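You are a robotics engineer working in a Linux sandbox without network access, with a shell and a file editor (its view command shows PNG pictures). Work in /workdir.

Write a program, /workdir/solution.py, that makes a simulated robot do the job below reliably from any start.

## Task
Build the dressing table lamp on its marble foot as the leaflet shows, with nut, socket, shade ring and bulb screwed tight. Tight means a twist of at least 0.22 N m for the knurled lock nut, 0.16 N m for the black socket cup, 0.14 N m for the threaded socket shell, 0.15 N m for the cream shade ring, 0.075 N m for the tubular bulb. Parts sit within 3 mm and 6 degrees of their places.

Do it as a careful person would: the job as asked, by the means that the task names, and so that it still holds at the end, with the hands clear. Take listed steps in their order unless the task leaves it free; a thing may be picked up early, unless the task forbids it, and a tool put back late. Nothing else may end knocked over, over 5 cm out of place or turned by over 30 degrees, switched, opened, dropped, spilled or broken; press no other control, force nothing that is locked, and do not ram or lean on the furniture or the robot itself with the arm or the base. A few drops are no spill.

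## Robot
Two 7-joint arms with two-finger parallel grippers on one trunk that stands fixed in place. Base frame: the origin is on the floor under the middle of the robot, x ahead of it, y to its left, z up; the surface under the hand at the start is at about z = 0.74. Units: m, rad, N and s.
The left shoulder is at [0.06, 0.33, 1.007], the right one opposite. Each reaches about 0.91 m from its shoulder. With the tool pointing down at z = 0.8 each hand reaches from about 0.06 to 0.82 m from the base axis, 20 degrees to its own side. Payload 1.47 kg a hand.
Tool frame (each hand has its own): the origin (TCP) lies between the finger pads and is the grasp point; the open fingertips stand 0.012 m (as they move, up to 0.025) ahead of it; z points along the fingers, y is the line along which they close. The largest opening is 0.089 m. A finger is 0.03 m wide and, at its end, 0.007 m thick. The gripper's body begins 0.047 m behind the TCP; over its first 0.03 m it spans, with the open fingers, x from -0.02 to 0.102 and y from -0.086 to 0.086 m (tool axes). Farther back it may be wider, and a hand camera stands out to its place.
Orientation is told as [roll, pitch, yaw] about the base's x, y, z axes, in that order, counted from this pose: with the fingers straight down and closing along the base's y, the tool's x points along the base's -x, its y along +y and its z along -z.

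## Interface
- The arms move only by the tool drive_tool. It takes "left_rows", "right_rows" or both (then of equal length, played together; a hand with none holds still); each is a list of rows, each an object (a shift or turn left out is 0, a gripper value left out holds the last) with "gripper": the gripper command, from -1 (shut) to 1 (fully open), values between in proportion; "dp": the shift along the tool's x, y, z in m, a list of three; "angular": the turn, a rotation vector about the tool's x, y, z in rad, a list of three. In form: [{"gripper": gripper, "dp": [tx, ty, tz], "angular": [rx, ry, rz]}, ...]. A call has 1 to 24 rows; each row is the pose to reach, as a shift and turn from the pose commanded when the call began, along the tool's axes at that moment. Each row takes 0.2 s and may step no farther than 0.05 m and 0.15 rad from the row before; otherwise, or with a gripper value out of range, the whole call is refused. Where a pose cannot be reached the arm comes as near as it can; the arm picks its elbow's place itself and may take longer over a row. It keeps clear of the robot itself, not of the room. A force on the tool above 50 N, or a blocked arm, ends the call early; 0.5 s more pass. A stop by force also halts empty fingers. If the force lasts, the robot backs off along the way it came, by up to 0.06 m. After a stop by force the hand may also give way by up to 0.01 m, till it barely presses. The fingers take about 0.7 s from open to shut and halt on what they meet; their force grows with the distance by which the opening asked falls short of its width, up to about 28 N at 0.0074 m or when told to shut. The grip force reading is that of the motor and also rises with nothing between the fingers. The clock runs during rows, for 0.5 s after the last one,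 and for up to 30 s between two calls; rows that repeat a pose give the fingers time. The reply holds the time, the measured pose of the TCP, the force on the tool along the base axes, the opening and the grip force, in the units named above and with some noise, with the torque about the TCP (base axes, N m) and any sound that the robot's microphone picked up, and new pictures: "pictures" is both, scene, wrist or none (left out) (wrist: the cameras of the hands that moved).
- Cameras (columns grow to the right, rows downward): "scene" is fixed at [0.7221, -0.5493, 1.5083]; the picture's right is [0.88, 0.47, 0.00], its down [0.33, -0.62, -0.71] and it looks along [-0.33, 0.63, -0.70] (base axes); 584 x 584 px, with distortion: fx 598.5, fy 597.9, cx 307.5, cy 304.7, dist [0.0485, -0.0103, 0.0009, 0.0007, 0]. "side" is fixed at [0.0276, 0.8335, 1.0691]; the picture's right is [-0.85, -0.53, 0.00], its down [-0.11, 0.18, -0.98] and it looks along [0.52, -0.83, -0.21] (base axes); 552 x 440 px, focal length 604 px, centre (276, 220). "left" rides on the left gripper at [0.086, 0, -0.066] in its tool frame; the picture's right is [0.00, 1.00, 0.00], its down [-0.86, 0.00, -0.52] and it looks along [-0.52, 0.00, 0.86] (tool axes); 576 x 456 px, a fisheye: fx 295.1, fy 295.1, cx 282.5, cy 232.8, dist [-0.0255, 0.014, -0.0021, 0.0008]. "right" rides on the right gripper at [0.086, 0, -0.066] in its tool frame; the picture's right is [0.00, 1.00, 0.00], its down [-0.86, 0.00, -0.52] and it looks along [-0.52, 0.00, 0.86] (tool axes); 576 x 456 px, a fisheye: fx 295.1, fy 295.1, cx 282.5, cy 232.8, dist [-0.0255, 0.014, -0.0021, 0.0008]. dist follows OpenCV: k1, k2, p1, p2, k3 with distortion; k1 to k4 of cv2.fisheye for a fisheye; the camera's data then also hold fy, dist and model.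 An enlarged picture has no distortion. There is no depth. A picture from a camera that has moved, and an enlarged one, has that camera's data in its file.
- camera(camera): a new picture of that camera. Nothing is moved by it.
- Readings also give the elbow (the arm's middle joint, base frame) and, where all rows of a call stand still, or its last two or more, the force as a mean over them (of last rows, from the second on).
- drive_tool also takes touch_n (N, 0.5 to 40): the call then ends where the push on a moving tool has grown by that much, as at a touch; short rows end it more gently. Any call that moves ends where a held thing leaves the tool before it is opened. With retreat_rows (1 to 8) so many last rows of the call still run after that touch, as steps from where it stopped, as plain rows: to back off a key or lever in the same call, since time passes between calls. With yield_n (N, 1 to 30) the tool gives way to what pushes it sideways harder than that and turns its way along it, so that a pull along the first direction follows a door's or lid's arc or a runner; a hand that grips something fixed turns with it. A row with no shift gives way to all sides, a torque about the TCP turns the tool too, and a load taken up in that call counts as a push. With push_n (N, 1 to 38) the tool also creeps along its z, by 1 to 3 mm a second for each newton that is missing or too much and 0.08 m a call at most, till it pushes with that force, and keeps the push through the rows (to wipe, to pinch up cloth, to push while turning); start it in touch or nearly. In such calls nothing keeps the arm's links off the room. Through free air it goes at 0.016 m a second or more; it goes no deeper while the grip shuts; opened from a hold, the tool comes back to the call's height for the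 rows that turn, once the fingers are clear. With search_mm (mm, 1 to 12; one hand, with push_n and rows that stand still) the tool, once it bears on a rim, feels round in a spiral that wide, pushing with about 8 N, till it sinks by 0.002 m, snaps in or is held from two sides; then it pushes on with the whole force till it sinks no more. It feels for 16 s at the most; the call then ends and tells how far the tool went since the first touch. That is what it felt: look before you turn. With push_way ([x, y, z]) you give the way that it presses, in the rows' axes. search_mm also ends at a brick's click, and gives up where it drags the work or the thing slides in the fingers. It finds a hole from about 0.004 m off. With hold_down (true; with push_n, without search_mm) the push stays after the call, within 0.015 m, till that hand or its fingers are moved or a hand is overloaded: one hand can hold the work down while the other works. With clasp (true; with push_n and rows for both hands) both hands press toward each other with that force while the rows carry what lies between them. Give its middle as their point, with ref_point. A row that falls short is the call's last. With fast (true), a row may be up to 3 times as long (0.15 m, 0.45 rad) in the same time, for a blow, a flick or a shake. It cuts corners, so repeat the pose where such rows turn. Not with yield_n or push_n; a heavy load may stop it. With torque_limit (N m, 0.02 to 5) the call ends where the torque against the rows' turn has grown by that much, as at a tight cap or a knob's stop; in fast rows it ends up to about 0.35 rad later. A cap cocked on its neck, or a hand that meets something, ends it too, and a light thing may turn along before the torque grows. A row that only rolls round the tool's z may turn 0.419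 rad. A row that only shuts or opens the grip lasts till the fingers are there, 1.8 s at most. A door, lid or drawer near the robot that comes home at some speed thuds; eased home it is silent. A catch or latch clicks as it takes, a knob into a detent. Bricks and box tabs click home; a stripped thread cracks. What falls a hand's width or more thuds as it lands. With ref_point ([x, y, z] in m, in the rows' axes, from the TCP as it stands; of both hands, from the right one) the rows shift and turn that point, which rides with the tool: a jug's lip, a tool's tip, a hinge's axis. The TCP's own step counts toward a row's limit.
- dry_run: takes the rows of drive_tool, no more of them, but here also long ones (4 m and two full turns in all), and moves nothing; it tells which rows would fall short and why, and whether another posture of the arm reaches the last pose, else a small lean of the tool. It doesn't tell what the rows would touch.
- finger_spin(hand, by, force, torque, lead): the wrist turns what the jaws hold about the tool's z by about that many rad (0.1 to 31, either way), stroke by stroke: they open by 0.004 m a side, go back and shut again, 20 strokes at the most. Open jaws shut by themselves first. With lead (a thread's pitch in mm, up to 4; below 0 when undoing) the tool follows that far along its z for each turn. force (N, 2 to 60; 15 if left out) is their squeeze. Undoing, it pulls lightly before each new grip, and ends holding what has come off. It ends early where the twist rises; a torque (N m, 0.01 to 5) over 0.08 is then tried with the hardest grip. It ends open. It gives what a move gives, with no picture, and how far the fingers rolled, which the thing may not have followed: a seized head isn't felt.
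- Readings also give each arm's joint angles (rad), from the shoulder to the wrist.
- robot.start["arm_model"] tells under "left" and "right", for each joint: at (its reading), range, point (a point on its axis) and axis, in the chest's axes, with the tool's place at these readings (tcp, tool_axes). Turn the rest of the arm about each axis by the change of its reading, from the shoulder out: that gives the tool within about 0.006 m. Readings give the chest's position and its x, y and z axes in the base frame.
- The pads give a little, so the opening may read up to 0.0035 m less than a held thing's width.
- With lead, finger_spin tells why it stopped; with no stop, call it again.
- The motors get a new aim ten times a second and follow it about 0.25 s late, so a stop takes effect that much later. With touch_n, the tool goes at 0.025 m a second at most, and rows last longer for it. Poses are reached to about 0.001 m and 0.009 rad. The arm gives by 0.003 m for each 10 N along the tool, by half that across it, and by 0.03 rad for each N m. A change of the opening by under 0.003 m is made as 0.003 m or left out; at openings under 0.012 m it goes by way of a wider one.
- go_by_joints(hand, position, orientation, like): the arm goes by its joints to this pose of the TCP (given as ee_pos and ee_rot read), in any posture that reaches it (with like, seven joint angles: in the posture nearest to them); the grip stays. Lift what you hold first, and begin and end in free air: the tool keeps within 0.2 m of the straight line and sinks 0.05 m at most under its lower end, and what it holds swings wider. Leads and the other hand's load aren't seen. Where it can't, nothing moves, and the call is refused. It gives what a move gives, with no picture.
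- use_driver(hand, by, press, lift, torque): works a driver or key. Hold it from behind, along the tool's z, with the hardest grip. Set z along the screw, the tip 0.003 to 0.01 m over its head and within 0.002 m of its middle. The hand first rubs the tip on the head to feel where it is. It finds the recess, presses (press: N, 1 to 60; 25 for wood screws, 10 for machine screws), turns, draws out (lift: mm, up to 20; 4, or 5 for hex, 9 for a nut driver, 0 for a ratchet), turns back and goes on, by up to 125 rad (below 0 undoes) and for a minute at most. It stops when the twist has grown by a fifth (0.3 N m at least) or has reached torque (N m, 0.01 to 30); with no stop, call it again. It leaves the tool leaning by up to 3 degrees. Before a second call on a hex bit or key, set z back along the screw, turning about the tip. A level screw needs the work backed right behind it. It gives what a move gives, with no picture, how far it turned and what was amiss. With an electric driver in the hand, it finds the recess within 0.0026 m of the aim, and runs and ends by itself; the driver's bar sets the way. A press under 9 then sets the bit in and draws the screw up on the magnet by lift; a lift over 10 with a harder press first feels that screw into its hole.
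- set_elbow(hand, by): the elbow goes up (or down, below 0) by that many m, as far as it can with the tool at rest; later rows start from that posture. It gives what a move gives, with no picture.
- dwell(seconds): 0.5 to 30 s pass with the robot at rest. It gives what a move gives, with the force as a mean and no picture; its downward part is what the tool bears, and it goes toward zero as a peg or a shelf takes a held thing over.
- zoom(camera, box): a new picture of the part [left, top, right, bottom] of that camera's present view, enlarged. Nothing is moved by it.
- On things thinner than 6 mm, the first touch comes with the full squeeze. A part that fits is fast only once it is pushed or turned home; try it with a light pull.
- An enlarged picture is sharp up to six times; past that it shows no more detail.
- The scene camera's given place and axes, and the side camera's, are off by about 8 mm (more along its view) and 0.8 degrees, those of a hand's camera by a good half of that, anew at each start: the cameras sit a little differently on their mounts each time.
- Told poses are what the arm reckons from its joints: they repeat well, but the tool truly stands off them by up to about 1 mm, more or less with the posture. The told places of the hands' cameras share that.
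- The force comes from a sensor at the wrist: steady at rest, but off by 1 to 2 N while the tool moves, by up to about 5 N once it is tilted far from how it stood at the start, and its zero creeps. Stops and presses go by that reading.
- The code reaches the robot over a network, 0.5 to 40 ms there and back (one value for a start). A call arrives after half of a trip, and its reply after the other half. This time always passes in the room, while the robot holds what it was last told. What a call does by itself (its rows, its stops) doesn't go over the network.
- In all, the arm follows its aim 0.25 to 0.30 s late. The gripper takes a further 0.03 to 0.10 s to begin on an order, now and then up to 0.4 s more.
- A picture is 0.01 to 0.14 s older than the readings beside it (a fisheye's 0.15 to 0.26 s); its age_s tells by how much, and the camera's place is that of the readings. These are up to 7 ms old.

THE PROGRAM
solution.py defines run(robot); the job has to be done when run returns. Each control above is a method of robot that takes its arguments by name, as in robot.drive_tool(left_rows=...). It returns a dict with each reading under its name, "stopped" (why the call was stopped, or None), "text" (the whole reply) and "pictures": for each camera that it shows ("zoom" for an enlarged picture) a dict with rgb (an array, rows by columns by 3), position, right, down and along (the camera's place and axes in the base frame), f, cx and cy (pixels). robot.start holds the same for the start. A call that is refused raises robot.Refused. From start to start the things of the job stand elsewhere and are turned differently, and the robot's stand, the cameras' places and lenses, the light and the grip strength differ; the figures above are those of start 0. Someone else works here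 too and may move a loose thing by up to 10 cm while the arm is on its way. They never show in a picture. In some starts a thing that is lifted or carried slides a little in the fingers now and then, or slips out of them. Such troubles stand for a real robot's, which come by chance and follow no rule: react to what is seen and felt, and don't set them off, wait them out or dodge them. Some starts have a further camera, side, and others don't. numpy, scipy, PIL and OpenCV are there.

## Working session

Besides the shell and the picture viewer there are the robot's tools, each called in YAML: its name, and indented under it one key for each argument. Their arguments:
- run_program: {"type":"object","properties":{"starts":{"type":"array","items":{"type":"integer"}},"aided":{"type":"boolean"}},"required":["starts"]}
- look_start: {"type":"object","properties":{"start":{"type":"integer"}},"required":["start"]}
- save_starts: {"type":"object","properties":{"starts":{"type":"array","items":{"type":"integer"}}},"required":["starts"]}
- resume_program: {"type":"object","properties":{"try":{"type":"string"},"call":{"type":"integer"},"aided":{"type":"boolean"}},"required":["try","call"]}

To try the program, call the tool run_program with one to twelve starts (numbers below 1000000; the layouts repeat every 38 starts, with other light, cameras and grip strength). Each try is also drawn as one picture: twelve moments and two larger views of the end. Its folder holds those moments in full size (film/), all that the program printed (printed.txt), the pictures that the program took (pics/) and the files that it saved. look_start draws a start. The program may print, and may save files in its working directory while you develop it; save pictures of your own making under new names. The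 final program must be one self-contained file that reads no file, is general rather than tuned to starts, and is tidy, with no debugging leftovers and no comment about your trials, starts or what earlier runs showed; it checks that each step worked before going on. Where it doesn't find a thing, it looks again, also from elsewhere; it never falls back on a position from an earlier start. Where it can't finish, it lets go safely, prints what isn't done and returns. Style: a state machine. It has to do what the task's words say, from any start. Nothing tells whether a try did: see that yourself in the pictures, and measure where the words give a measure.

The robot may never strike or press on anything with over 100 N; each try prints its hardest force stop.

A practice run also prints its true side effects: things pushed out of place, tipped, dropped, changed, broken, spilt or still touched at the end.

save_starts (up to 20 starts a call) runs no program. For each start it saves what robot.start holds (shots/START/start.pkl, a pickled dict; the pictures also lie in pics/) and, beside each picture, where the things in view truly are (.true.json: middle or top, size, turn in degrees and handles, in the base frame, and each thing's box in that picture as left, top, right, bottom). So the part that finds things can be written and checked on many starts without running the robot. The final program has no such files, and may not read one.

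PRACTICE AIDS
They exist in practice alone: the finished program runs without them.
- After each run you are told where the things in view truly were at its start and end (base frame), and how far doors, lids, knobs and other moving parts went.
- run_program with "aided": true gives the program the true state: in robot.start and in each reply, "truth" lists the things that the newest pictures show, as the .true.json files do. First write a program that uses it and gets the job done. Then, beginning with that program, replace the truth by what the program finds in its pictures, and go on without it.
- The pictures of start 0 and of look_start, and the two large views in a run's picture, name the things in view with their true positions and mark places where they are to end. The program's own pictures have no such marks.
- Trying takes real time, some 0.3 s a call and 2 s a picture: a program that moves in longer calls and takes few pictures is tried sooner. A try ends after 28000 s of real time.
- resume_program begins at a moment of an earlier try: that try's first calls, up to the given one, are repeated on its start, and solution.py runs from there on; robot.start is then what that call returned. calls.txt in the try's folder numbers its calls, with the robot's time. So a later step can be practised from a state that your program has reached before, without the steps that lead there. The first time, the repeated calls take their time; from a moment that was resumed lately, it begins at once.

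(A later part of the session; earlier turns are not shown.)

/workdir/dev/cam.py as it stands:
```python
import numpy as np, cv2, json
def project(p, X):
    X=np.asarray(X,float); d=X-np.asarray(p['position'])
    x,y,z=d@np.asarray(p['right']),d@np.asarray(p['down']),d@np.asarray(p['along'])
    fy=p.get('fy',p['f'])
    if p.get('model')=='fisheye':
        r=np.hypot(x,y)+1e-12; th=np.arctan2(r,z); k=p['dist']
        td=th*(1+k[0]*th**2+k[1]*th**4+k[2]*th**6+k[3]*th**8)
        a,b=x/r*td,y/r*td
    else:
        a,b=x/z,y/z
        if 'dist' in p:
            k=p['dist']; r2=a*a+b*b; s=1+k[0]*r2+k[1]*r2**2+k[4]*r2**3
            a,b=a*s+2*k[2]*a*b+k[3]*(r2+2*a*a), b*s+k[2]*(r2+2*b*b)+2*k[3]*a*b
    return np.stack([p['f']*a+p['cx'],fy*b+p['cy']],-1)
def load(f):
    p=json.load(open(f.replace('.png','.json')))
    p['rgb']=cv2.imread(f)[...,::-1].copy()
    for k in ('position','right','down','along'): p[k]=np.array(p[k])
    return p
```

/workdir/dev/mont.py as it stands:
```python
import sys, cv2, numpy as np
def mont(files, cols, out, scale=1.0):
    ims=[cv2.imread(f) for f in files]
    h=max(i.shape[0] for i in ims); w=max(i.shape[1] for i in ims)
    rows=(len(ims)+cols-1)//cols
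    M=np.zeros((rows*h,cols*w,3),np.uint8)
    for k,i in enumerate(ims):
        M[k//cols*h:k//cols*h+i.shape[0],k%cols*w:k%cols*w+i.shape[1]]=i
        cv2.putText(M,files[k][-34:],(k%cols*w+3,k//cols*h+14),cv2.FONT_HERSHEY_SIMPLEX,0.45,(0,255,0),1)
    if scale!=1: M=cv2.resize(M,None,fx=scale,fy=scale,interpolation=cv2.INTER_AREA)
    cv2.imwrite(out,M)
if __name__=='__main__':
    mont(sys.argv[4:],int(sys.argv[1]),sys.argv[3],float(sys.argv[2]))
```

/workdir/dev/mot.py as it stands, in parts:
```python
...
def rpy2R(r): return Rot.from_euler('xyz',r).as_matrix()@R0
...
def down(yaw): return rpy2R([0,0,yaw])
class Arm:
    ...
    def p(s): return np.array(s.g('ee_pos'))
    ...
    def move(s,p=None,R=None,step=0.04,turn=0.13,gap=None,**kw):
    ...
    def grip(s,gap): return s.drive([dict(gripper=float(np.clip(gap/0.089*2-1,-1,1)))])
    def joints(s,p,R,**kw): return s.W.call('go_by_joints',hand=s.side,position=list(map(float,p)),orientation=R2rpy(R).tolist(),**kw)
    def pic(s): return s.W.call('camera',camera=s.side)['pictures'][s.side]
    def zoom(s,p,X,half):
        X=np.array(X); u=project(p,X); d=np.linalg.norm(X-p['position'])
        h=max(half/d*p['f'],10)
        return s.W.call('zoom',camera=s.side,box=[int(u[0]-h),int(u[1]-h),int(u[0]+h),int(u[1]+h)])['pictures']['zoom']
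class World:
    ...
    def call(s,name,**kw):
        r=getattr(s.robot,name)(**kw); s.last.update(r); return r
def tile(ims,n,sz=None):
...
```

run_program:
  starts: [9]
  aided: true

```text
start 9: the program ran to its end; ended at 376 s after 242 calls; force stops 1, the hardest at 50 N; side effects: none; picture: runs/006_start9/film.png
truly, at the start (base frame, m): brass plinth middle [0.393, 0.255, 0.755], turned -90.0 degrees; teal ceramic ball middle [0.608, 0.138, 0.767], turned -13.0 degrees; brass spacer middle [0.361, 0.167, 0.754], turned -169.0 degrees; walnut drum middle [0.584, 0.236, 0.758], turned -60.0 degrees; brass spacer middle [0.358, 0.113, 0.754], turned 22.0 degrees; pink ceramic bead middle [0.455, 0.205, 0.76], turned 12.0 degrees; porcelain core middle [0.419, -0.114, 0.769], turned -81.0 degrees; brass gallery dish middle [0.397, -0.196, 0.754], turned 83.0 degrees; amber glass chimney middle [0.354, -0.055, 0.791], turned 159.0 degrees; brass crown middle [0.63, 0.034, 0.763], turned -157.0 degrees; knurled lock nut middle [0.518, 0.125, 0.754], turned -119.0 degrees; black socket cup middle [0.327, 0.304, 0.752], turned 27.0 degrees; threaded socket shell middle [0.612, -0.264, 0.767], turned 55.0 degrees; cream shade ring middle [0.673, -0.146, 0.749], turned 175.0 degrees; tubular bulb middle [0.555, -0.259, 0.783], turned -80.0 degrees; marble lamp foot middle [0.493, 0.015, 0.825], turned -90.0 degrees
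truly, at the end (base frame, m): brass plinth middle [0.392, 0.257, 0.755], turned -90.0 degrees; teal ceramic ball middle [0.607, 0.14, 0.767], turned -14.0 degrees; brass spacer middle [0.362, 0.166, 0.754], turned -167.0 degrees; walnut drum middle [0.586, 0.236, 0.758], turned -60.0 degrees; brass spacer middle [0.359, 0.113, 0.754], turned 21.0 degrees; pink ceramic bead middle [0.455, 0.206, 0.76], turned 14.0 degrees; porcelain core middle [0.419, -0.114, 0.769], turned -80.0 degrees; brass gallery dish middle [0.396, -0.197, 0.754], turned 82.0 degrees; amber glass chimney middle [0.353, -0.055, 0.791], turned 159.0 degrees; brass crown middle [0.63, 0.034, 0.763], turned -158.0 degrees; knurled lock nut middle [0.518, 0.125, 0.754], turned -119.0 degrees; black socket cup middle [0.325, 0.305, 0.752], turned 27.0 degrees; threaded socket shell middle [0.611, -0.266, 0.767], turned 54.0 degrees; cream shade ring middle [0.672, -0.146, 0.749], turned 175.0 degrees; tubular bulb middle [0.552, -0.26, 0.783], turned -80.0 degrees; yellow t-shirt middle [0.65, -0.528, 0.775], its own corners (two of the hem, then the upper outer ends) [[0.623, -0.486, 0.741], [0.66, -0.526, 0.741], [0.623, -0.641, 0.741], [0.614, -0.558, 0.741]], the middle of its top edge [0.629, -0.56, 0.798], 16% lying open
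brass plinth [0.0005 0.0003 0.    ] [-0.002, -0.003, -0.004] gap 0.042 27.7 [-0.4, 0.0, 3.8] None
teal ceramic ball [ 0.0003 -0.0002 -0.0003] [0.004, 0.002, 0.007] gap 0.0504 27.9 [0.0, 0.3, 0.2] None
brass spacer [0.     0.0003 0.0006] [-0.002, -0.002, -0.003] gap 0.0244 27.8 [-1.1, -1.6, 7.7] None
walnut drum [-0.0012 -0.0013 -0.0017] [-0.004, 0.0, 0.002] gap 0.0439 27.9 [-1.2, 1.8, 3.7] None
brass spacer [-0.0006 -0.0003  0.0005] [-0.002, 0.002, -0.001] gap 0.0248 28.3 [-0.4, -1.0, 4.5] None
pink ceramic bead [-0.0003  0.0007  0.0004] [-0.004, -0.002, -0.002] gap 0.0348 24.5 [-0.7, 0.8, 3.6] None
porcelain core [ 0.0005 -0.0012  0.0006] [-0.002, 0.0, 0.002] gap 0.0208 27.9 [0.0, -0.5, -0.1] None
brass gallery dish [-0.0003 -0.0009 -0.0004] [0.002, 0.002, 0.0] gap 0.0556 27.6 [-0.2, -0.4, 0.0] None
amber glass chimney [ 0.0008 -0.0007 -0.0008] [0.002, -0.006, 0.002] gap 0.0473 27.3 [-0.1, -0.3, 0.0] None
brass crown [0.0004 0.0001 0.0003] [-0.003, -0.009, 0.002] gap 0.0139 28.5 [2.1, 0.1, 6.9] None
knurled lock nut [-0.0003  0.0006  0.0003] [0.002, -0.002, -0.004] gap 0.0281 28.4 [-0.8, -1.0, 3.6] None
black socket cup [ 0.      0.0007 -0.0004] [0.0, 0.0, 0.004] gap 0.0316 28.2 [-1.1, -1.1, 6.2] None
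threaded socket shell [-0.0005  0.0012 -0.0004] [-0.002, 0.002, -0.004] gap 0.0264 27.8 [0.9, -0.7, 2.1] None
cream shade ring [ 0.0009 -0.0002 -0.0003] [0.0, -0.002, -0.005] gap 0.0396 27.9 [0.6, 0.4, 1.4] None
tubular bulb [ 0.0007 -0.0001  0.0001] [0.005, -0.002, 0.0] gap 0.0216 28.2 [0.1, -0.6, -0.2] None
```

```bash
cd /workdir; grep -n -i -E "stop|force" runs/006_start9/calls.txt | head
```

```text
(no output)
```

View /workdir/runs/006_start9/side.png

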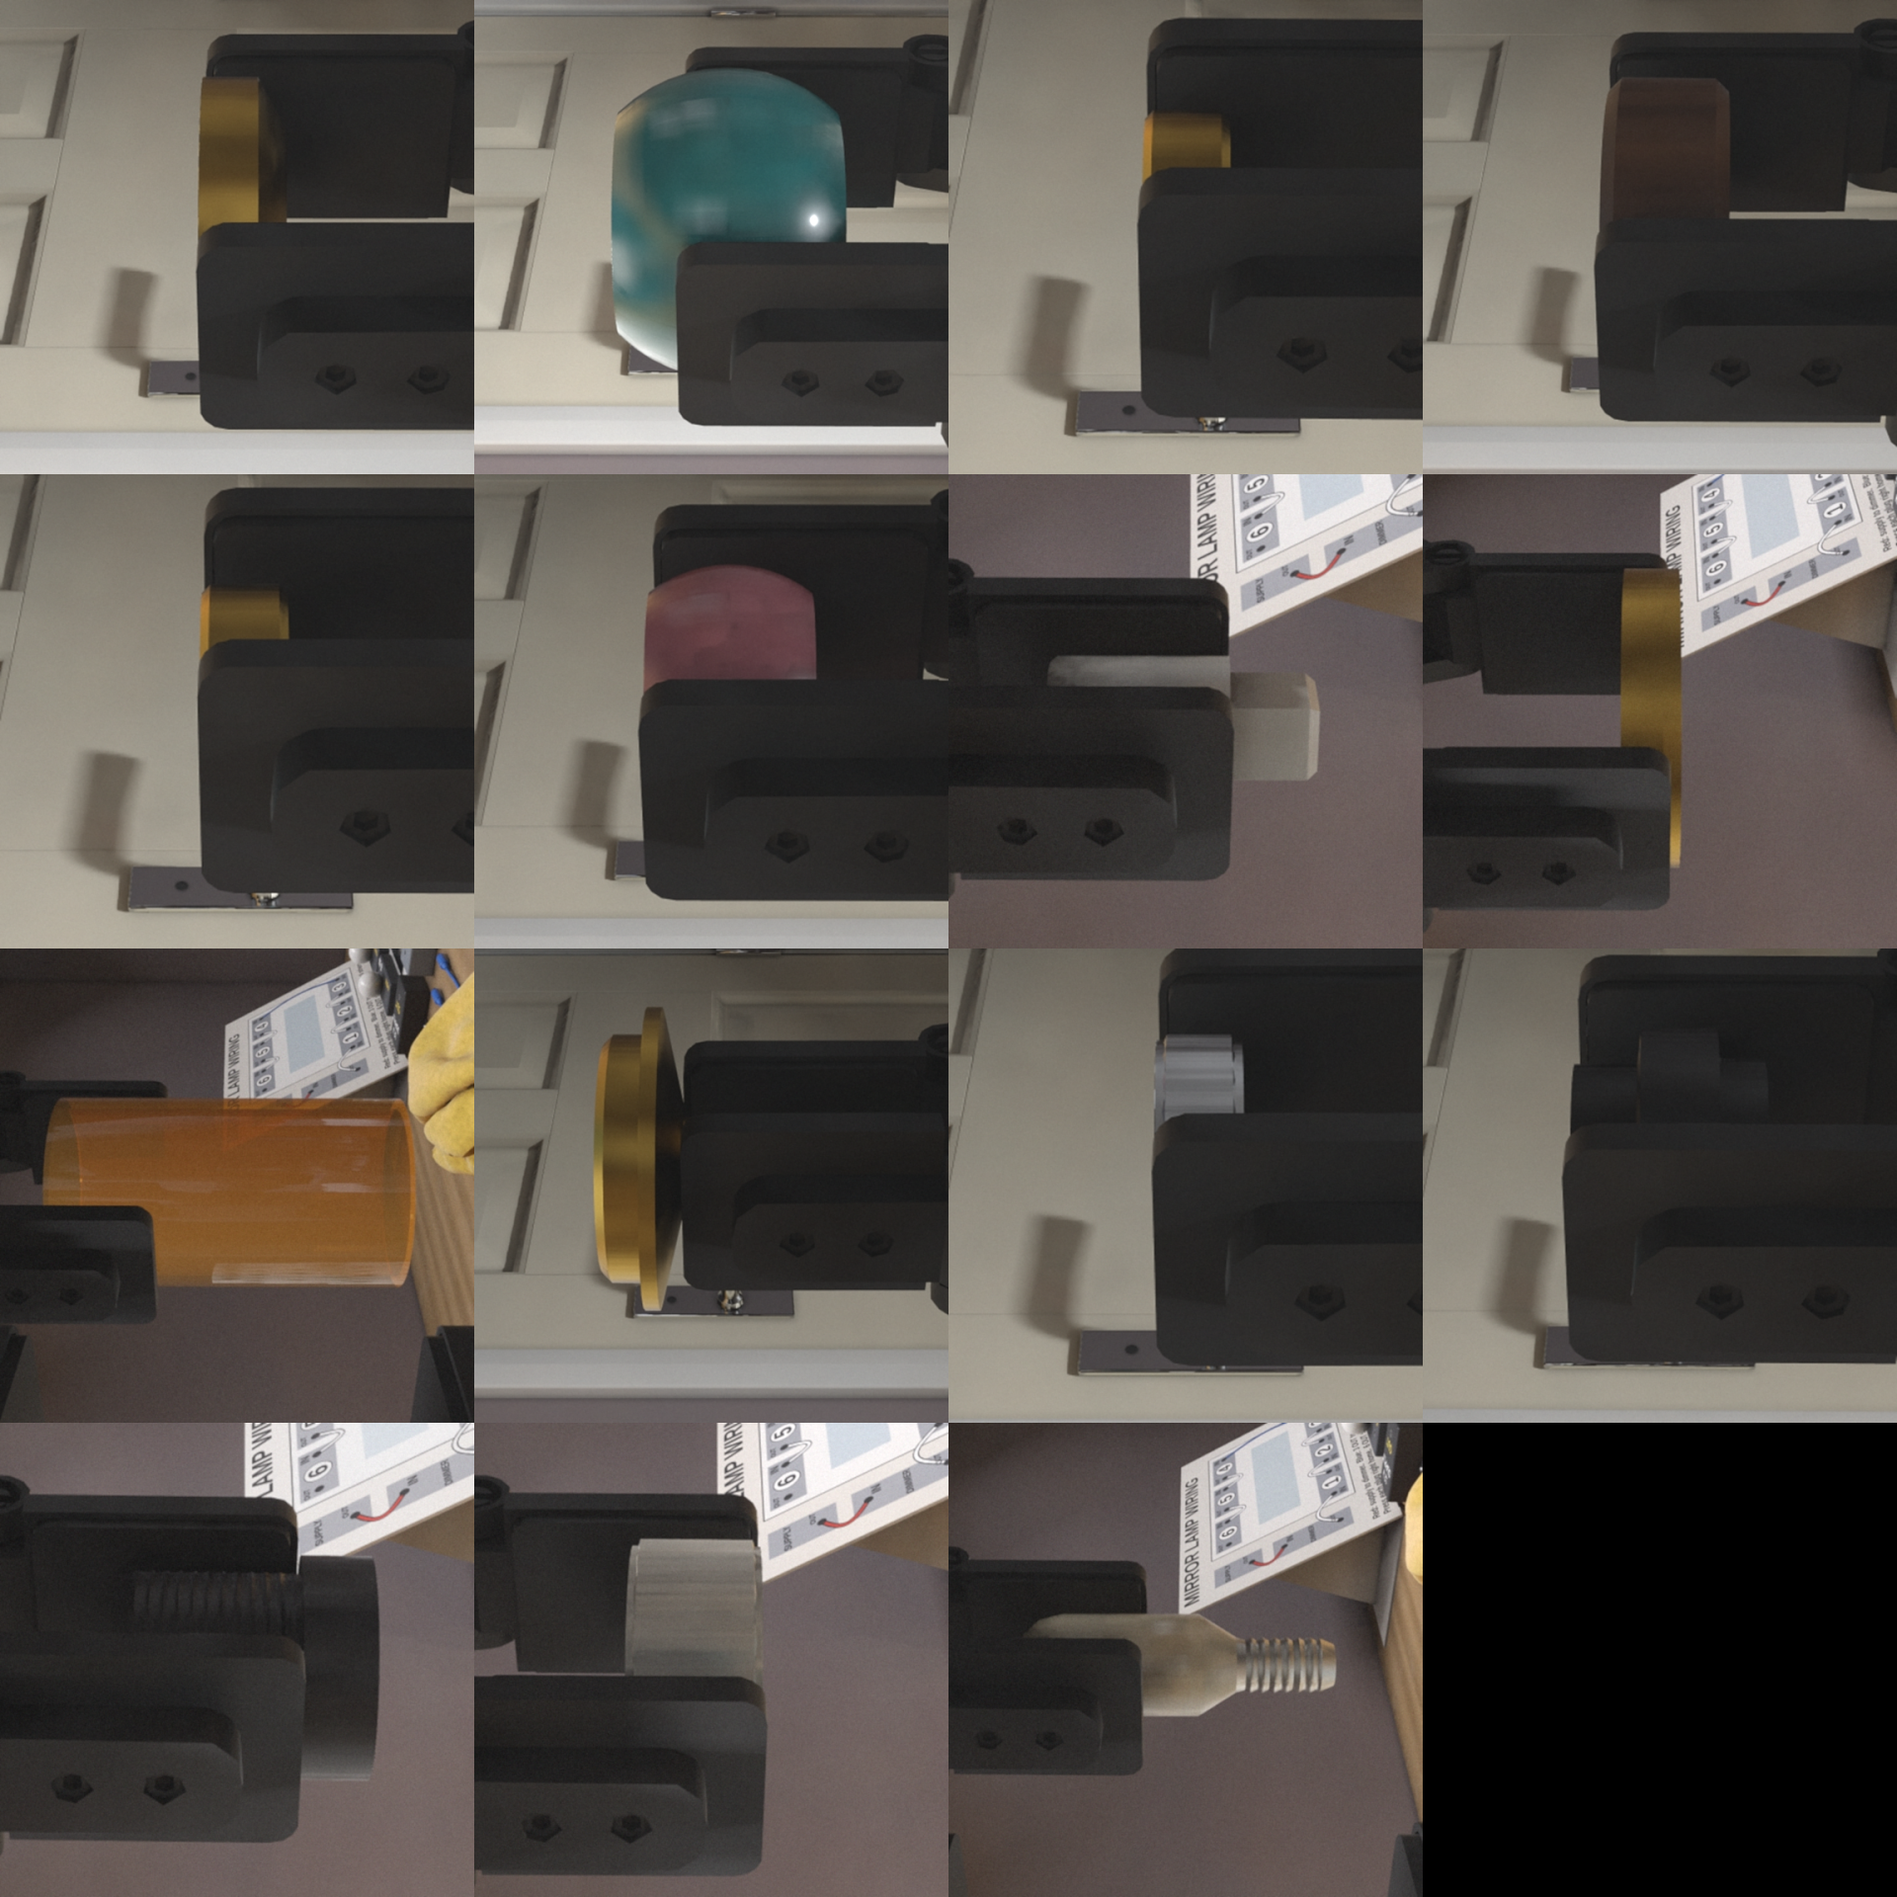

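View /workdir/runs/006_start9/hand.png

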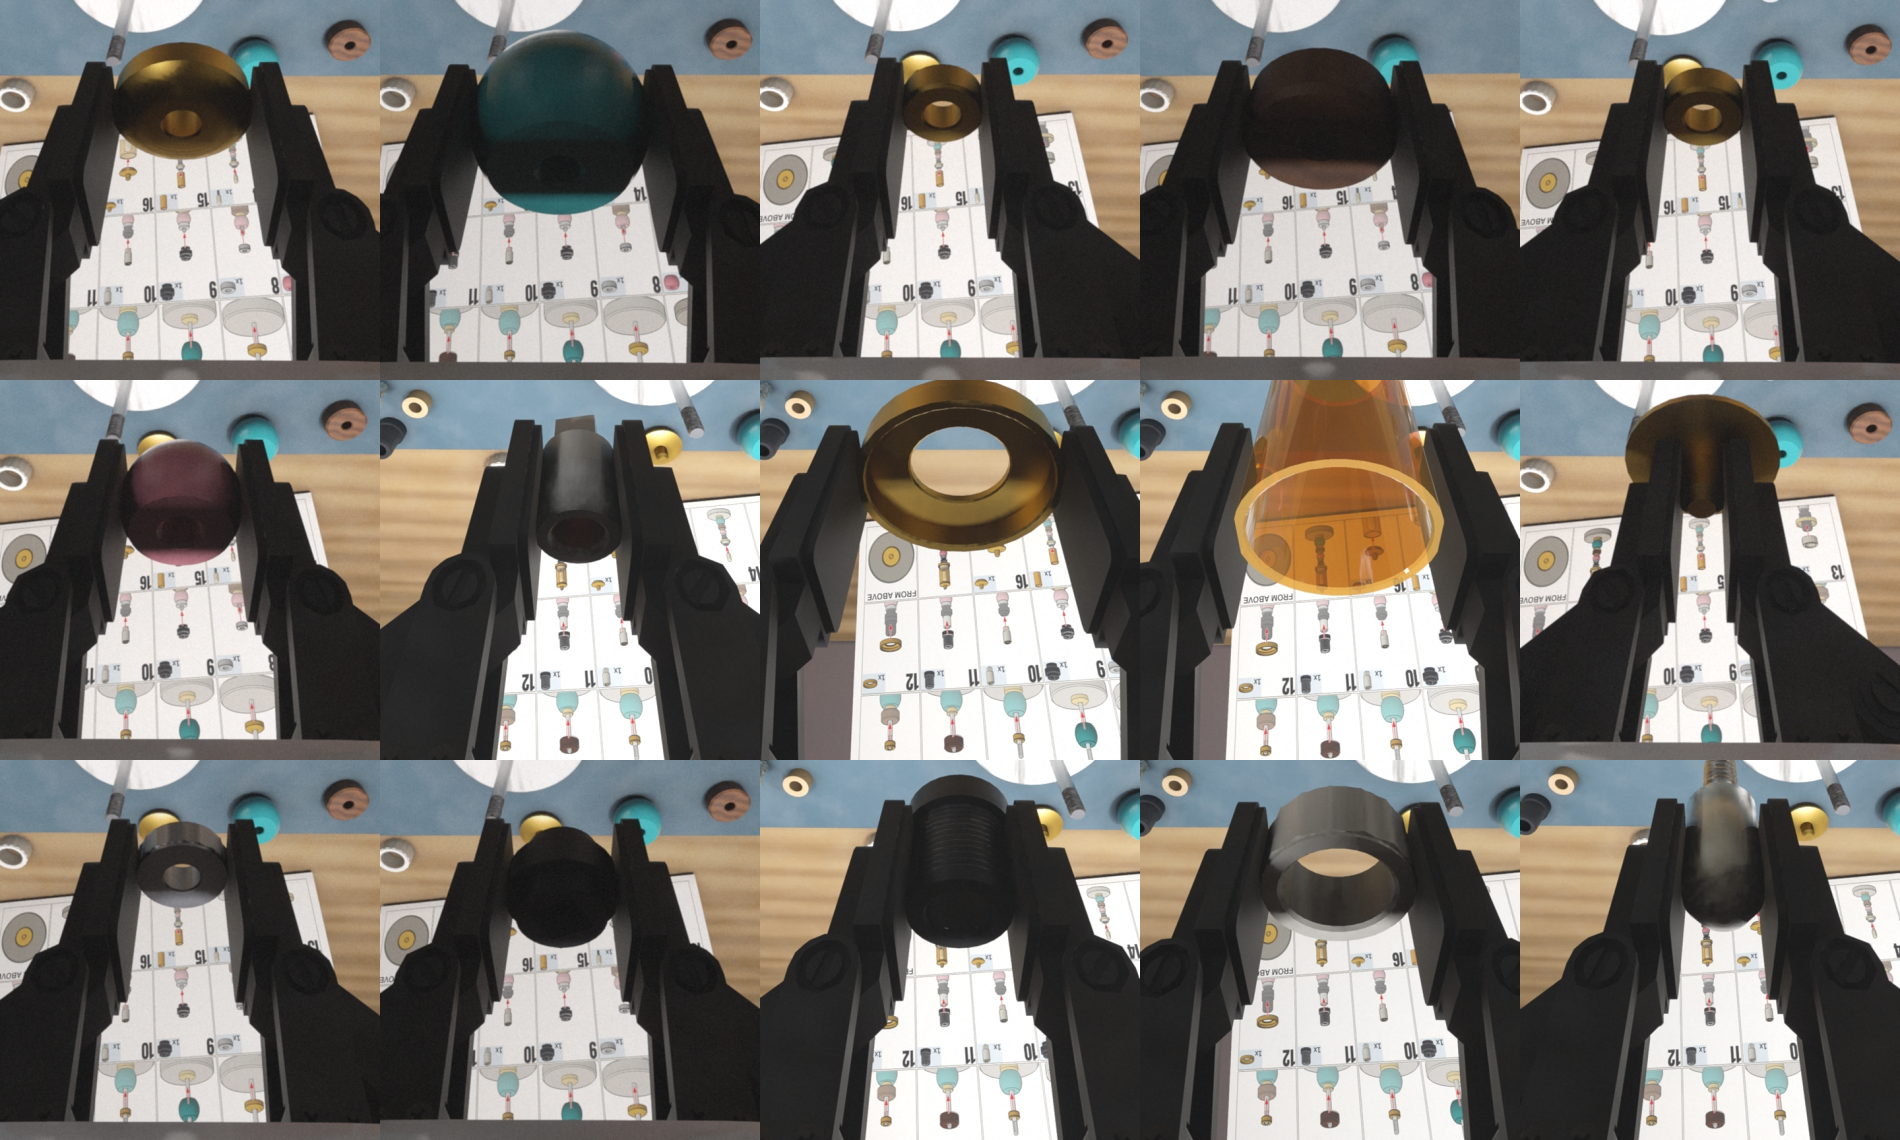

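```bash
cd /workdir
python3 - <<'E'
import re
s=open('/workdir/dev/mot.py').read()
s=s.replace("""        r=getattr(s.robot,name)(**kw); s.last.update(r); return r""","""        import time; t=time.time()
        r=getattr(s.robot,name)(**kw); s.last.update(r); s.n=getattr(s,'n',0)+1
        h=kw.get('hand') or kw.get('camera') or ('left' if 'left_rows' in kw else 'right')
        ex=[l for l in r['text'].split('\\n') if not l.startswith(('left_','right_','chest','time_s'))]
        with open('log.txt','a') as f:
            k={a:b for a,b in kw.items() if not a.endswith('rows') and a not in('hand','position','orientation')}
            print(s.n,'%.1fs'%(time.time()-t),name,h[0],k or '',*([r.get(h+'_'+q) for q in('ee_pos','ee_rot','contact_force','ft_torque','finger_gap')] if name not in('zoom','camera') else []),r['stopped'] or '',ex or '',file=f)
        return r
    def log(s,*a):
        with open('log.txt','a') as f: print('#',*a,file=f)""")
s+='''
def tip(gap): return 0.0125+np.sqrt(0.055**2-(gap/2-0.009)**2)-0.04204
'''
open('/workdir/dev/mot.py','w').write(s)
E
cat > solution.py <<'E'
import os, sys, numpy as np, cv2, pickle
sys.path.insert(0,'/workdir/dev')
from mot import *
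def run(robot):
    W=World(robot)
    T=robot.start['truth']
    def get(n):
        for i,t in enumerate(T):
            if n in t['name']: return T.pop(i)
    F=np.array([0.493,0.015]); top=0.902
    W.Rt.joints([0.35,-0.4,1.05],down(0)); W.L.joints([0.35,0.4,1.05],down(0))
    # name, grip height of tips above the bottom, lean
    for n,h,lean in [('plinth',0.001,0.6),('ball',0.006,0.6),('spacer',0.001,0.6),('drum',0.001,0),('spacer',0.001,0),('bead',0.003,0),('nut',0.001,0)]:
        t=get(n); c=np.array(t['centre']); bot=t['foot_top_z'][0]; d=t['size'][0]
        A=W.L; W.log(n)
        R=rpy2R([0,-lean,0]); 
        if lean: off=np.array([0,0,h])-R@np.array([-0.010,0,tip(d)])+[0,0,0.003]
        else: off=np.array([0,0,h+tip(d)])
        b=np.array([c[0],c[1],bot])
        A.move(np.r_[(b+off)[:2],0.97],R,gap=d+0.016)
        A.move(b+off+[0,0,0.02],R); A.move(b+off,R,step=0.01); A.move(b+off,R)
        A.grip(0)
        off=A.p-b
        A.move(np.r_[A.p[:2],0.97],R)
        s=np.r_[F,top+0.008]
        A.move(np.r_[(s+off)[:2],0.97],R); A.move(s+off,R);A.move(s+off,R)
        W.call('zoom',camera='side',box=[200,120,440,360])
        A.move(np.r_[F,0.76]+off,R,touch_n=4,step=0.01)
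        W.log('bottom at',A.p-off)
        W.call('zoom',camera='side',box=[200,120,440,360])
        if n=='nut': break
        A.grip(d+0.016)
        A.move(A.p-R[:,2]*0.04,R)
        A.move(np.r_[A.p[:2],0.98],R)
E
```

```text
(no output)
```

run_program:
  starts: [9]
  aided: true

```text
start 9: the program ran to its end; ended at 124 s after 104 calls; force stops 2, the hardest at 59 N; side effects: dl nut is still touched; picture: runs/007_start9/film.png
truly, at the start (base frame, m): brass plinth middle [0.393, 0.255, 0.755], turned -90.0 degrees; teal ceramic ball middle [0.608, 0.138, 0.767], turned -13.0 degrees; brass spacer middle [0.361, 0.167, 0.754], turned -169.0 degrees; walnut drum middle [0.584, 0.236, 0.758], turned -60.0 degrees; brass spacer middle [0.358, 0.113, 0.754], turned 22.0 degrees; pink ceramic bead middle [0.455, 0.205, 0.76], turned 12.0 degrees; porcelain core middle [0.419, -0.114, 0.769], turned -81.0 degrees; brass gallery dish middle [0.397, -0.196, 0.754], turned 83.0 degrees; amber glass chimney middle [0.354, -0.055, 0.791], turned 159.0 degrees; brass crown middle [0.63, 0.034, 0.763], turned -157.0 degrees; knurled lock nut middle [0.518, 0.125, 0.754], turned -119.0 degrees; black socket cup middle [0.327, 0.304, 0.752], turned 27.0 degrees; threaded socket shell middle [0.612, -0.264, 0.767], turned 55.0 degrees; cream shade ring middle [0.673, -0.146, 0.749], turned 175.0 degrees; tubular bulb middle [0.555, -0.259, 0.783], turned -80.0 degrees; marble lamp foot middle [0.493, 0.015, 0.825], turned -90.0 degrees
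truly, at the end (base frame, m): brass plinth middle [0.394, 0.255, 0.755], turned -90.0 degrees; teal ceramic ball middle [0.493, 0.015, 0.793], turned -8.0 degrees; brass spacer middle [0.364, 0.169, 0.754], turned -170.0 degrees; walnut drum middle [0.493, 0.016, 0.82], turned -59.0 degrees; brass spacer middle [0.493, 0.015, 0.834], turned 31.0 degrees; pink ceramic bead middle [0.493, 0.015, 0.85], turned 13.0 degrees; porcelain core middle [0.419, -0.114, 0.769], turned -81.0 degrees; brass gallery dish middle [0.397, -0.196, 0.754], turned 82.0 degrees; amber glass chimney middle [0.354, -0.055, 0.791], turned 159.0 degrees; brass crown middle [0.63, 0.034, 0.763], turned -157.0 degrees; knurled lock nut middle [0.493, 0.015, 0.894], turned -119.0 degrees; black socket cup middle [0.327, 0.304, 0.752], turned 27.0 degrees; threaded socket shell middle [0.612, -0.264, 0.767], turned 55.0 degrees; cream shade ring middle [0.673, -0.146, 0.749], turned 175.0 degrees; tubular bulb middle [0.555, -0.259, 0.783], turned -80.0 degrees; marble lamp foot middle [0.493, 0.015, 0.825], turned -90.0 degrees
```

```bash
cd /workdir; d=$(ls -d runs/* | tail -1); grep -E "^#|touch|\['" $d/log.txt | grep -v zoom | cut -c1-330; python3 dev/mont.py 5 0.6 dev/m1.png $d/pics/*zoom.png
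```

```text
# plinth
13 1.9s drive_tool l {'touch_n': 4} [0.4735, 0.0146, 0.9212] [-0.002, -0.6, 0.0] [-0.1, 0.0, -0.2] [0.0, -0.01, -0.02] 0.0 stopped in row 3 (left hand): the force on the tool changed by as much as was asked; the commanded pose now lies on the row's line, as far along as the tool got ["left joints allow a turn about the tool's z 
# bottom at [0.493  0.0145 0.892 ]
# ball
28 1.6s drive_tool l {'touch_n': 4} [0.4718, 0.0148, 0.9279] [-0.002, -0.599, -0.002] [0.0, -0.2, -0.7] [-0.03, 0.02, -0.03] 0.0504 stopped in row 2 (left hand): the force on the tool changed by as much as was asked; the commanded pose now lies on the row's line, as far along as the tool got ["left joints allow a turn about the 
# bottom at [0.4929 0.0148 0.9   ]
# spacer
43 1.9s drive_tool l {'touch_n': 4} [0.4652, 0.0163, 0.9154] [-0.002, -0.601, 0.005] [-0.7, 0.6, 0.4] [-0.03, 0.0, -0.02] 0.0 stopped in row 4 (left hand): the force on the tool changed by as much as was asked; the commanded pose now lies on the row's line, as far along as the tool got ["left joints allow a turn about the tool's
# bottom at [0.4922 0.015  0.8882]
# drum
58 4.3s drive_tool l {'touch_n': 4} [0.4919, 0.0148, 0.8561] [-0.002, -0.002, 0.002] [-0.7, -0.2, 0.9] [0.0, -0.02, 0.01] 0.0439 stopped in row 10 (left hand): the force on the tool changed by as much as was asked; the commanded pose now lies on the row's line, as far along as the tool got ["left joints allow a turn about the to
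# bottom at [0.4927 0.0149 0.8312]
# spacer
73 1.8s drive_tool l {'touch_n': 4} [0.4933, 0.0158, 0.9278] [0.005, 0.002, 0.002] [-0.4, -0.8, 0.1] [-0.04, 0.04, 0.0] 0.0248 stopped in row 2 (left hand): the force on the tool changed by as much as was asked; the commanded pose now lies on the row's line, as far along as the tool got ["left joints allow a turn about the tool'
# bottom at [0.4932 0.0148 0.901 ]
# bead
88 5.7s drive_tool l {'touch_n': 4} [0.4925, 0.0146, 0.8662] [-0.005, 0.0, -0.004] [0.0, 0.6, 1.3] [-0.05, -0.01, 0.0] 0.0348 stopped in row 8 (left hand): the force on the tool changed by as much as was asked; the commanded pose now lies on the row's line, as far along as the tool got ["left joints allow a turn about the tool's
# bottom at [0.4929 0.0147 0.8391]
# nut
103 2.4s drive_tool l {'touch_n': 4} [0.4936, 0.0142, 0.9152] [0.005, 0.004, -0.002] [-0.2, -0.4, 1.0] [-0.06, 0.0, 0.0] 0.0281 stopped in row 3 (left hand): the force on the tool changed by as much as was asked; the commanded pose now lies on the row's line, as far along as the tool got ["left joints allow a turn about the tool
# bottom at [0.4929 0.0139 0.8887]
```

View /workdir/dev/m1.png

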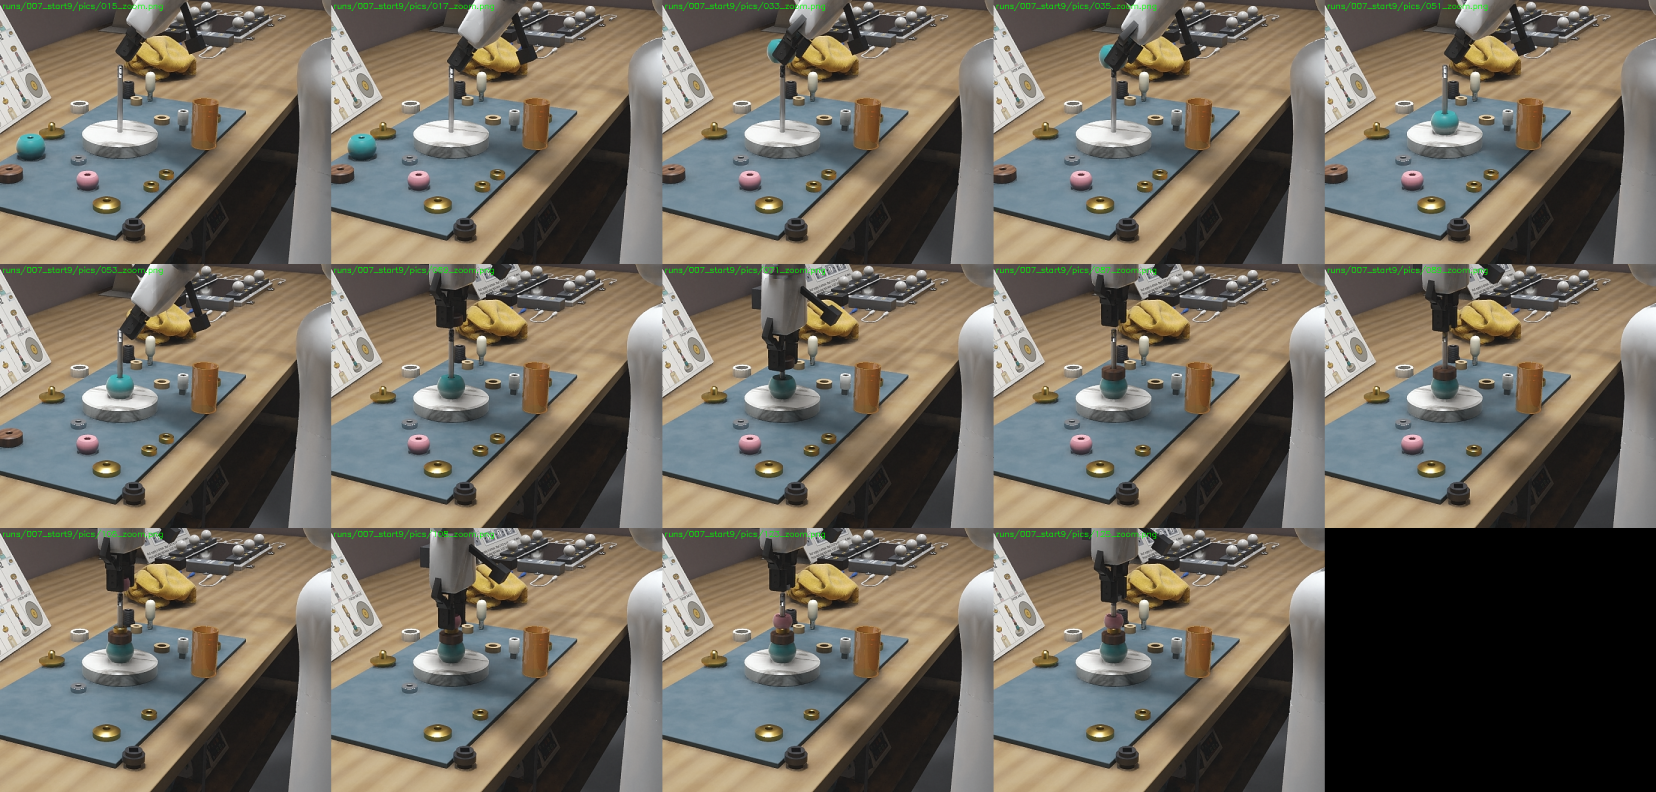

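```bash
cd /workdir; d=$(ls -d runs/* | tail -1); sed -n '4,10p' $d/log.txt | cut -c1-600; grep -n -o -E "\[[\"'].*" $d/log.txt | sed 's/[0-9.-]\+/N/g' | cut -d: -f2- | sort | uniq -c
```

```text
3 0.8s drive_tool l  [0.3711, 0.2549, 0.9702] [0.003, -0.592, -0.009] [0.0, 0.3, -0.1] [-0.05, 0.0, -0.02] 0.058  ["left joints allow a turn about the tool's z of: [1.047, -6.283]"]
4 1.3s drive_tool l  [0.3719, 0.2543, 0.7867] [-0.004, -0.602, 0.002] [0.1, 0.2, 0.0] [-0.03, 0.04, -0.04] 0.058  ["left joints allow a turn about the tool's z of: [2.618, -5.236]"]
5 1.3s drive_tool l  [0.3715, 0.2547, 0.7741] [-0.004, -0.602, 0.005] [-11.4, 3.3, 34.9] [0.24, 0.33, 0.04] 0.0631  ["left joints allow a turn about the tool's z of: [2.618, -5.236]"]
6 1.9s drive_tool l  [0.3717, 0.2545, 0.7752] [-0.001, -0.595, 0.002] [-6.4, -0.1, 13.8] [0.0, 0.21, -0.04] 0.0595 stopped in row 1 (left hand): the force on the tool passed its limit at 59 N (the readings are from after the stop); the commanded pose is now the measured one ["left joints allow a turn about the tool's z of: [2.618, -5.236]", 'stops so far: 1, the hardest at 59 N', 'stopped in row 1 (left hand): the force on the tool passed its limit at 59 N (the readings are from after the stop); the commanded pose is now the measured one']
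7 4.6s drive_tool l  [0.3735, 0.2551, 0.7782] [-0.002, -0.606, 0.007] [-9.7, 2.8, 27.3] [0.15, 0.16, -0.02] 0.036  ["left joints allow a turn about the tool's z of: [2.618, -5.236]", 'stops so far: 1, the hardest at 59 N']
8 1.8s drive_tool l  [0.3736, 0.2548, 0.8306] [-0.007, -0.599, 0.002] [0.3, 0.2, -0.5] [-0.02, 0.0, -0.04] 0.0 stopped in row 2 (left hand): the held thing left the tool; the commanded pose is now the measured one ["left joints allow a turn about the tool's z of: [3.316, -4.712]", 'stops so far: 1, the hardest at 59 N', 'stopped in row 2 (left hand): the held thing left the tool; the commanded pose is now the measured one']
9 1.9s drive_tool l  [0.4742, 0.0156, 0.9703] [0.002, -0.599, -0.002] [0.0, 0.3, 0.1] [-0.05, 0.02, -0.04] 0.0  ["left joints allow a turn about the tool's z of: [1.222, -4.887]", 'stops so far: 1, the hardest at 59 N']
      1 ["left joints allow a turn about the tool's z of: [N, N]", 'heard: thud', 'stops so far: N, the hardest at N N']
      7 ["left joints allow a turn about the tool's z of: [N, N]", 'stops so far: N, the hardest at N N', "stopped in row N (left hand): the force on the tool changed by as much as was asked; the commanded pose now lies on the row's line, as far along as the tool got"]
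      2 ["left joints allow a turn about the tool's z of: [N, N]", 'stops so far: N, the hardest at N N', 'stopped in row N (left hand): the force on the tool passed its limit at N N (the readings are from after the stop); the commanded pose is now the measured one']
      2 ["left joints allow a turn about the tool's z of: [N, N]", 'stops so far: N, the hardest at N N', 'stopped in row N (left hand): the held thing left the tool; the commanded pose is now the measured one']
     73 ["left joints allow a turn about the tool's z of: [N, N]", 'stops so far: N, the hardest at N N']
      3 ["left joints allow a turn about the tool's z of: [N, N]"]
     14 ['N times; it has an f, cx and cy of its own']
```

```bash
cd /workdir; sed -i "s/if not l.startswith(('left_','right_','chest','time_s'))/if not l.startswith(('left_','right_','chest','time_s','stopped','stops so','left joints','right joints')) and 'times; it' not in l/; s/r\['stopped'\] or '',ex/(r['stopped'] or '')[:110],ex/" dev/mot.py
cat > solution.py <<'E'
import os, sys, numpy as np, cv2, pickle
sys.path.insert(0,'/workdir/dev')
from mot import *
def run(robot):
    W=World(robot)
    T=robot.start['truth']
    def get(n):
        for i,t in enumerate(T):
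            if n in t['name']: return T.pop(i)
    F=np.array([0.493,0.0153]); top=0.902
    W.Rt.joints([0.35,-0.4,1.05],down(0)); W.L.joints([0.35,0.4,1.05],down(0))
    for n,h,lean,seat in [('plinth',0.001,0.55,0.775),('ball',0.006,0.55,0.787),('spacer',0.001,0.55,0.823),('drum',0.001,0,0.833),('spacer',0.001,0,0.851),('bead',0.003,0,0.861),('nut',0.001,0,0.883)]:
        t=get(n); c=np.array(t['centre']); bot=t['foot_top_z'][0]; d=t['size'][0]
        A=W.L; W.log(n)
        R=rpy2R([0,-lean,0]); 
        if lean: off=np.array([0,0,h+0.005*np.sin(lean)])-R@np.array([0.009,0,tip(d)])
        else: off=np.array([0,0,h+tip(d)])
        b=np.array([c[0],c[1],bot])
        A.move(np.r_[(b+off)[:2],0.97],R,gap=d+0.016)
        A.move(b+off+[0,0,0.02],R); A.move(b+off,R,touch_n=5); A.move(b+off,R)
        A.grip(0)
        off=A.p-b
        A.move(np.r_[A.p[:2],0.97],R)
        if lean: A.zoom(A.pic(),A.p,0.04)
        s=np.r_[F,top+0.008]
        A.move(np.r_[(s+off)[:2],0.97],R); A.move(s+off,R);A.move(s+off,R)
        for k in range(3):
            A.move(np.r_[F,seat-0.005]+off,R,touch_n=8,step=0.01)
            W.log('bottom at',A.p-off)
            if (A.p-off)[2]<seat+0.008: break
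        if lean: W.call('zoom',camera='side',box=[230,180,400,350])
        if n=='nut': break
        A.grip(d+0.016)
        A.move(A.p-R[:,2]*0.04,R)
        A.move(np.r_[A.p[:2],0.98],R)
    for k in range(4):
        W.call('finger_spin',hand='left',by=6.28,lead=1.5,torque=0.26)
        r=W.call('camera',camera='side')
        W.log([t for t in r['truth'] if 'nut' in t['name'] or 'foot' in t['name']])
E
```

```text
(no output)
```

run_program:
  starts: [9]
  aided: true

```text
start 9: the program ran to its end; ended at 248 s after 107 calls; force stops 0; side effects: none; picture: runs/008_start9/film.png
truly, at the start (base frame, m): brass plinth middle [0.393, 0.255, 0.755], turned -90.0 degrees; teal ceramic ball middle [0.608, 0.138, 0.767], turned -13.0 degrees; brass spacer middle [0.361, 0.167, 0.754], turned -169.0 degrees; walnut drum middle [0.584, 0.236, 0.758], turned -60.0 degrees; brass spacer middle [0.358, 0.113, 0.754], turned 22.0 degrees; pink ceramic bead middle [0.455, 0.205, 0.76], turned 12.0 degrees; porcelain core middle [0.419, -0.114, 0.769], turned -81.0 degrees; brass gallery dish middle [0.397, -0.196, 0.754], turned 83.0 degrees; amber glass chimney middle [0.354, -0.055, 0.791], turned 159.0 degrees; brass crown middle [0.63, 0.034, 0.763], turned -157.0 degrees; knurled lock nut middle [0.518, 0.125, 0.754], turned -119.0 degrees; black socket cup middle [0.327, 0.304, 0.752], turned 27.0 degrees; threaded socket shell middle [0.612, -0.264, 0.767], turned 55.0 degrees; cream shade ring middle [0.673, -0.146, 0.749], turned 175.0 degrees; tubular bulb middle [0.555, -0.259, 0.783], turned -80.0 degrees; marble lamp foot middle [0.493, 0.015, 0.825], turned -90.0 degrees
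truly, at the end (base frame, m): brass plinth middle [0.493, 0.016, 0.781], turned -90.0 degrees; teal ceramic ball middle [0.493, 0.016, 0.805], turned -13.0 degrees; brass spacer middle [0.494, 0.015, 0.828], turned -169.0 degrees; walnut drum middle [0.494, 0.015, 0.842], turned -66.0 degrees; brass spacer middle [0.494, 0.015, 0.856], turned 21.0 degrees; pink ceramic bead middle [0.493, 0.015, 0.872], turned 12.0 degrees; porcelain core middle [0.419, -0.114, 0.769], turned -81.0 degrees; brass gallery dish middle [0.397, -0.196, 0.754], turned 82.0 degrees; amber glass chimney middle [0.354, -0.055, 0.791], turned 159.0 degrees; brass crown middle [0.63, 0.034, 0.763], turned -157.0 degrees; knurled lock nut middle [0.493, 0.015, 0.89], turned -117.0 degrees; black socket cup middle [0.327, 0.304, 0.752], turned 27.0 degrees; threaded socket shell middle [0.612, -0.264, 0.767], turned 55.0 degrees; cream shade ring middle [0.673, -0.146, 0.749], turned 175.0 degrees; tubular bulb middle [0.555, -0.259, 0.783], turned -80.0 degrees; marble lamp foot middle [0.493, 0.015, 0.825], turned -90.0 degrees
```

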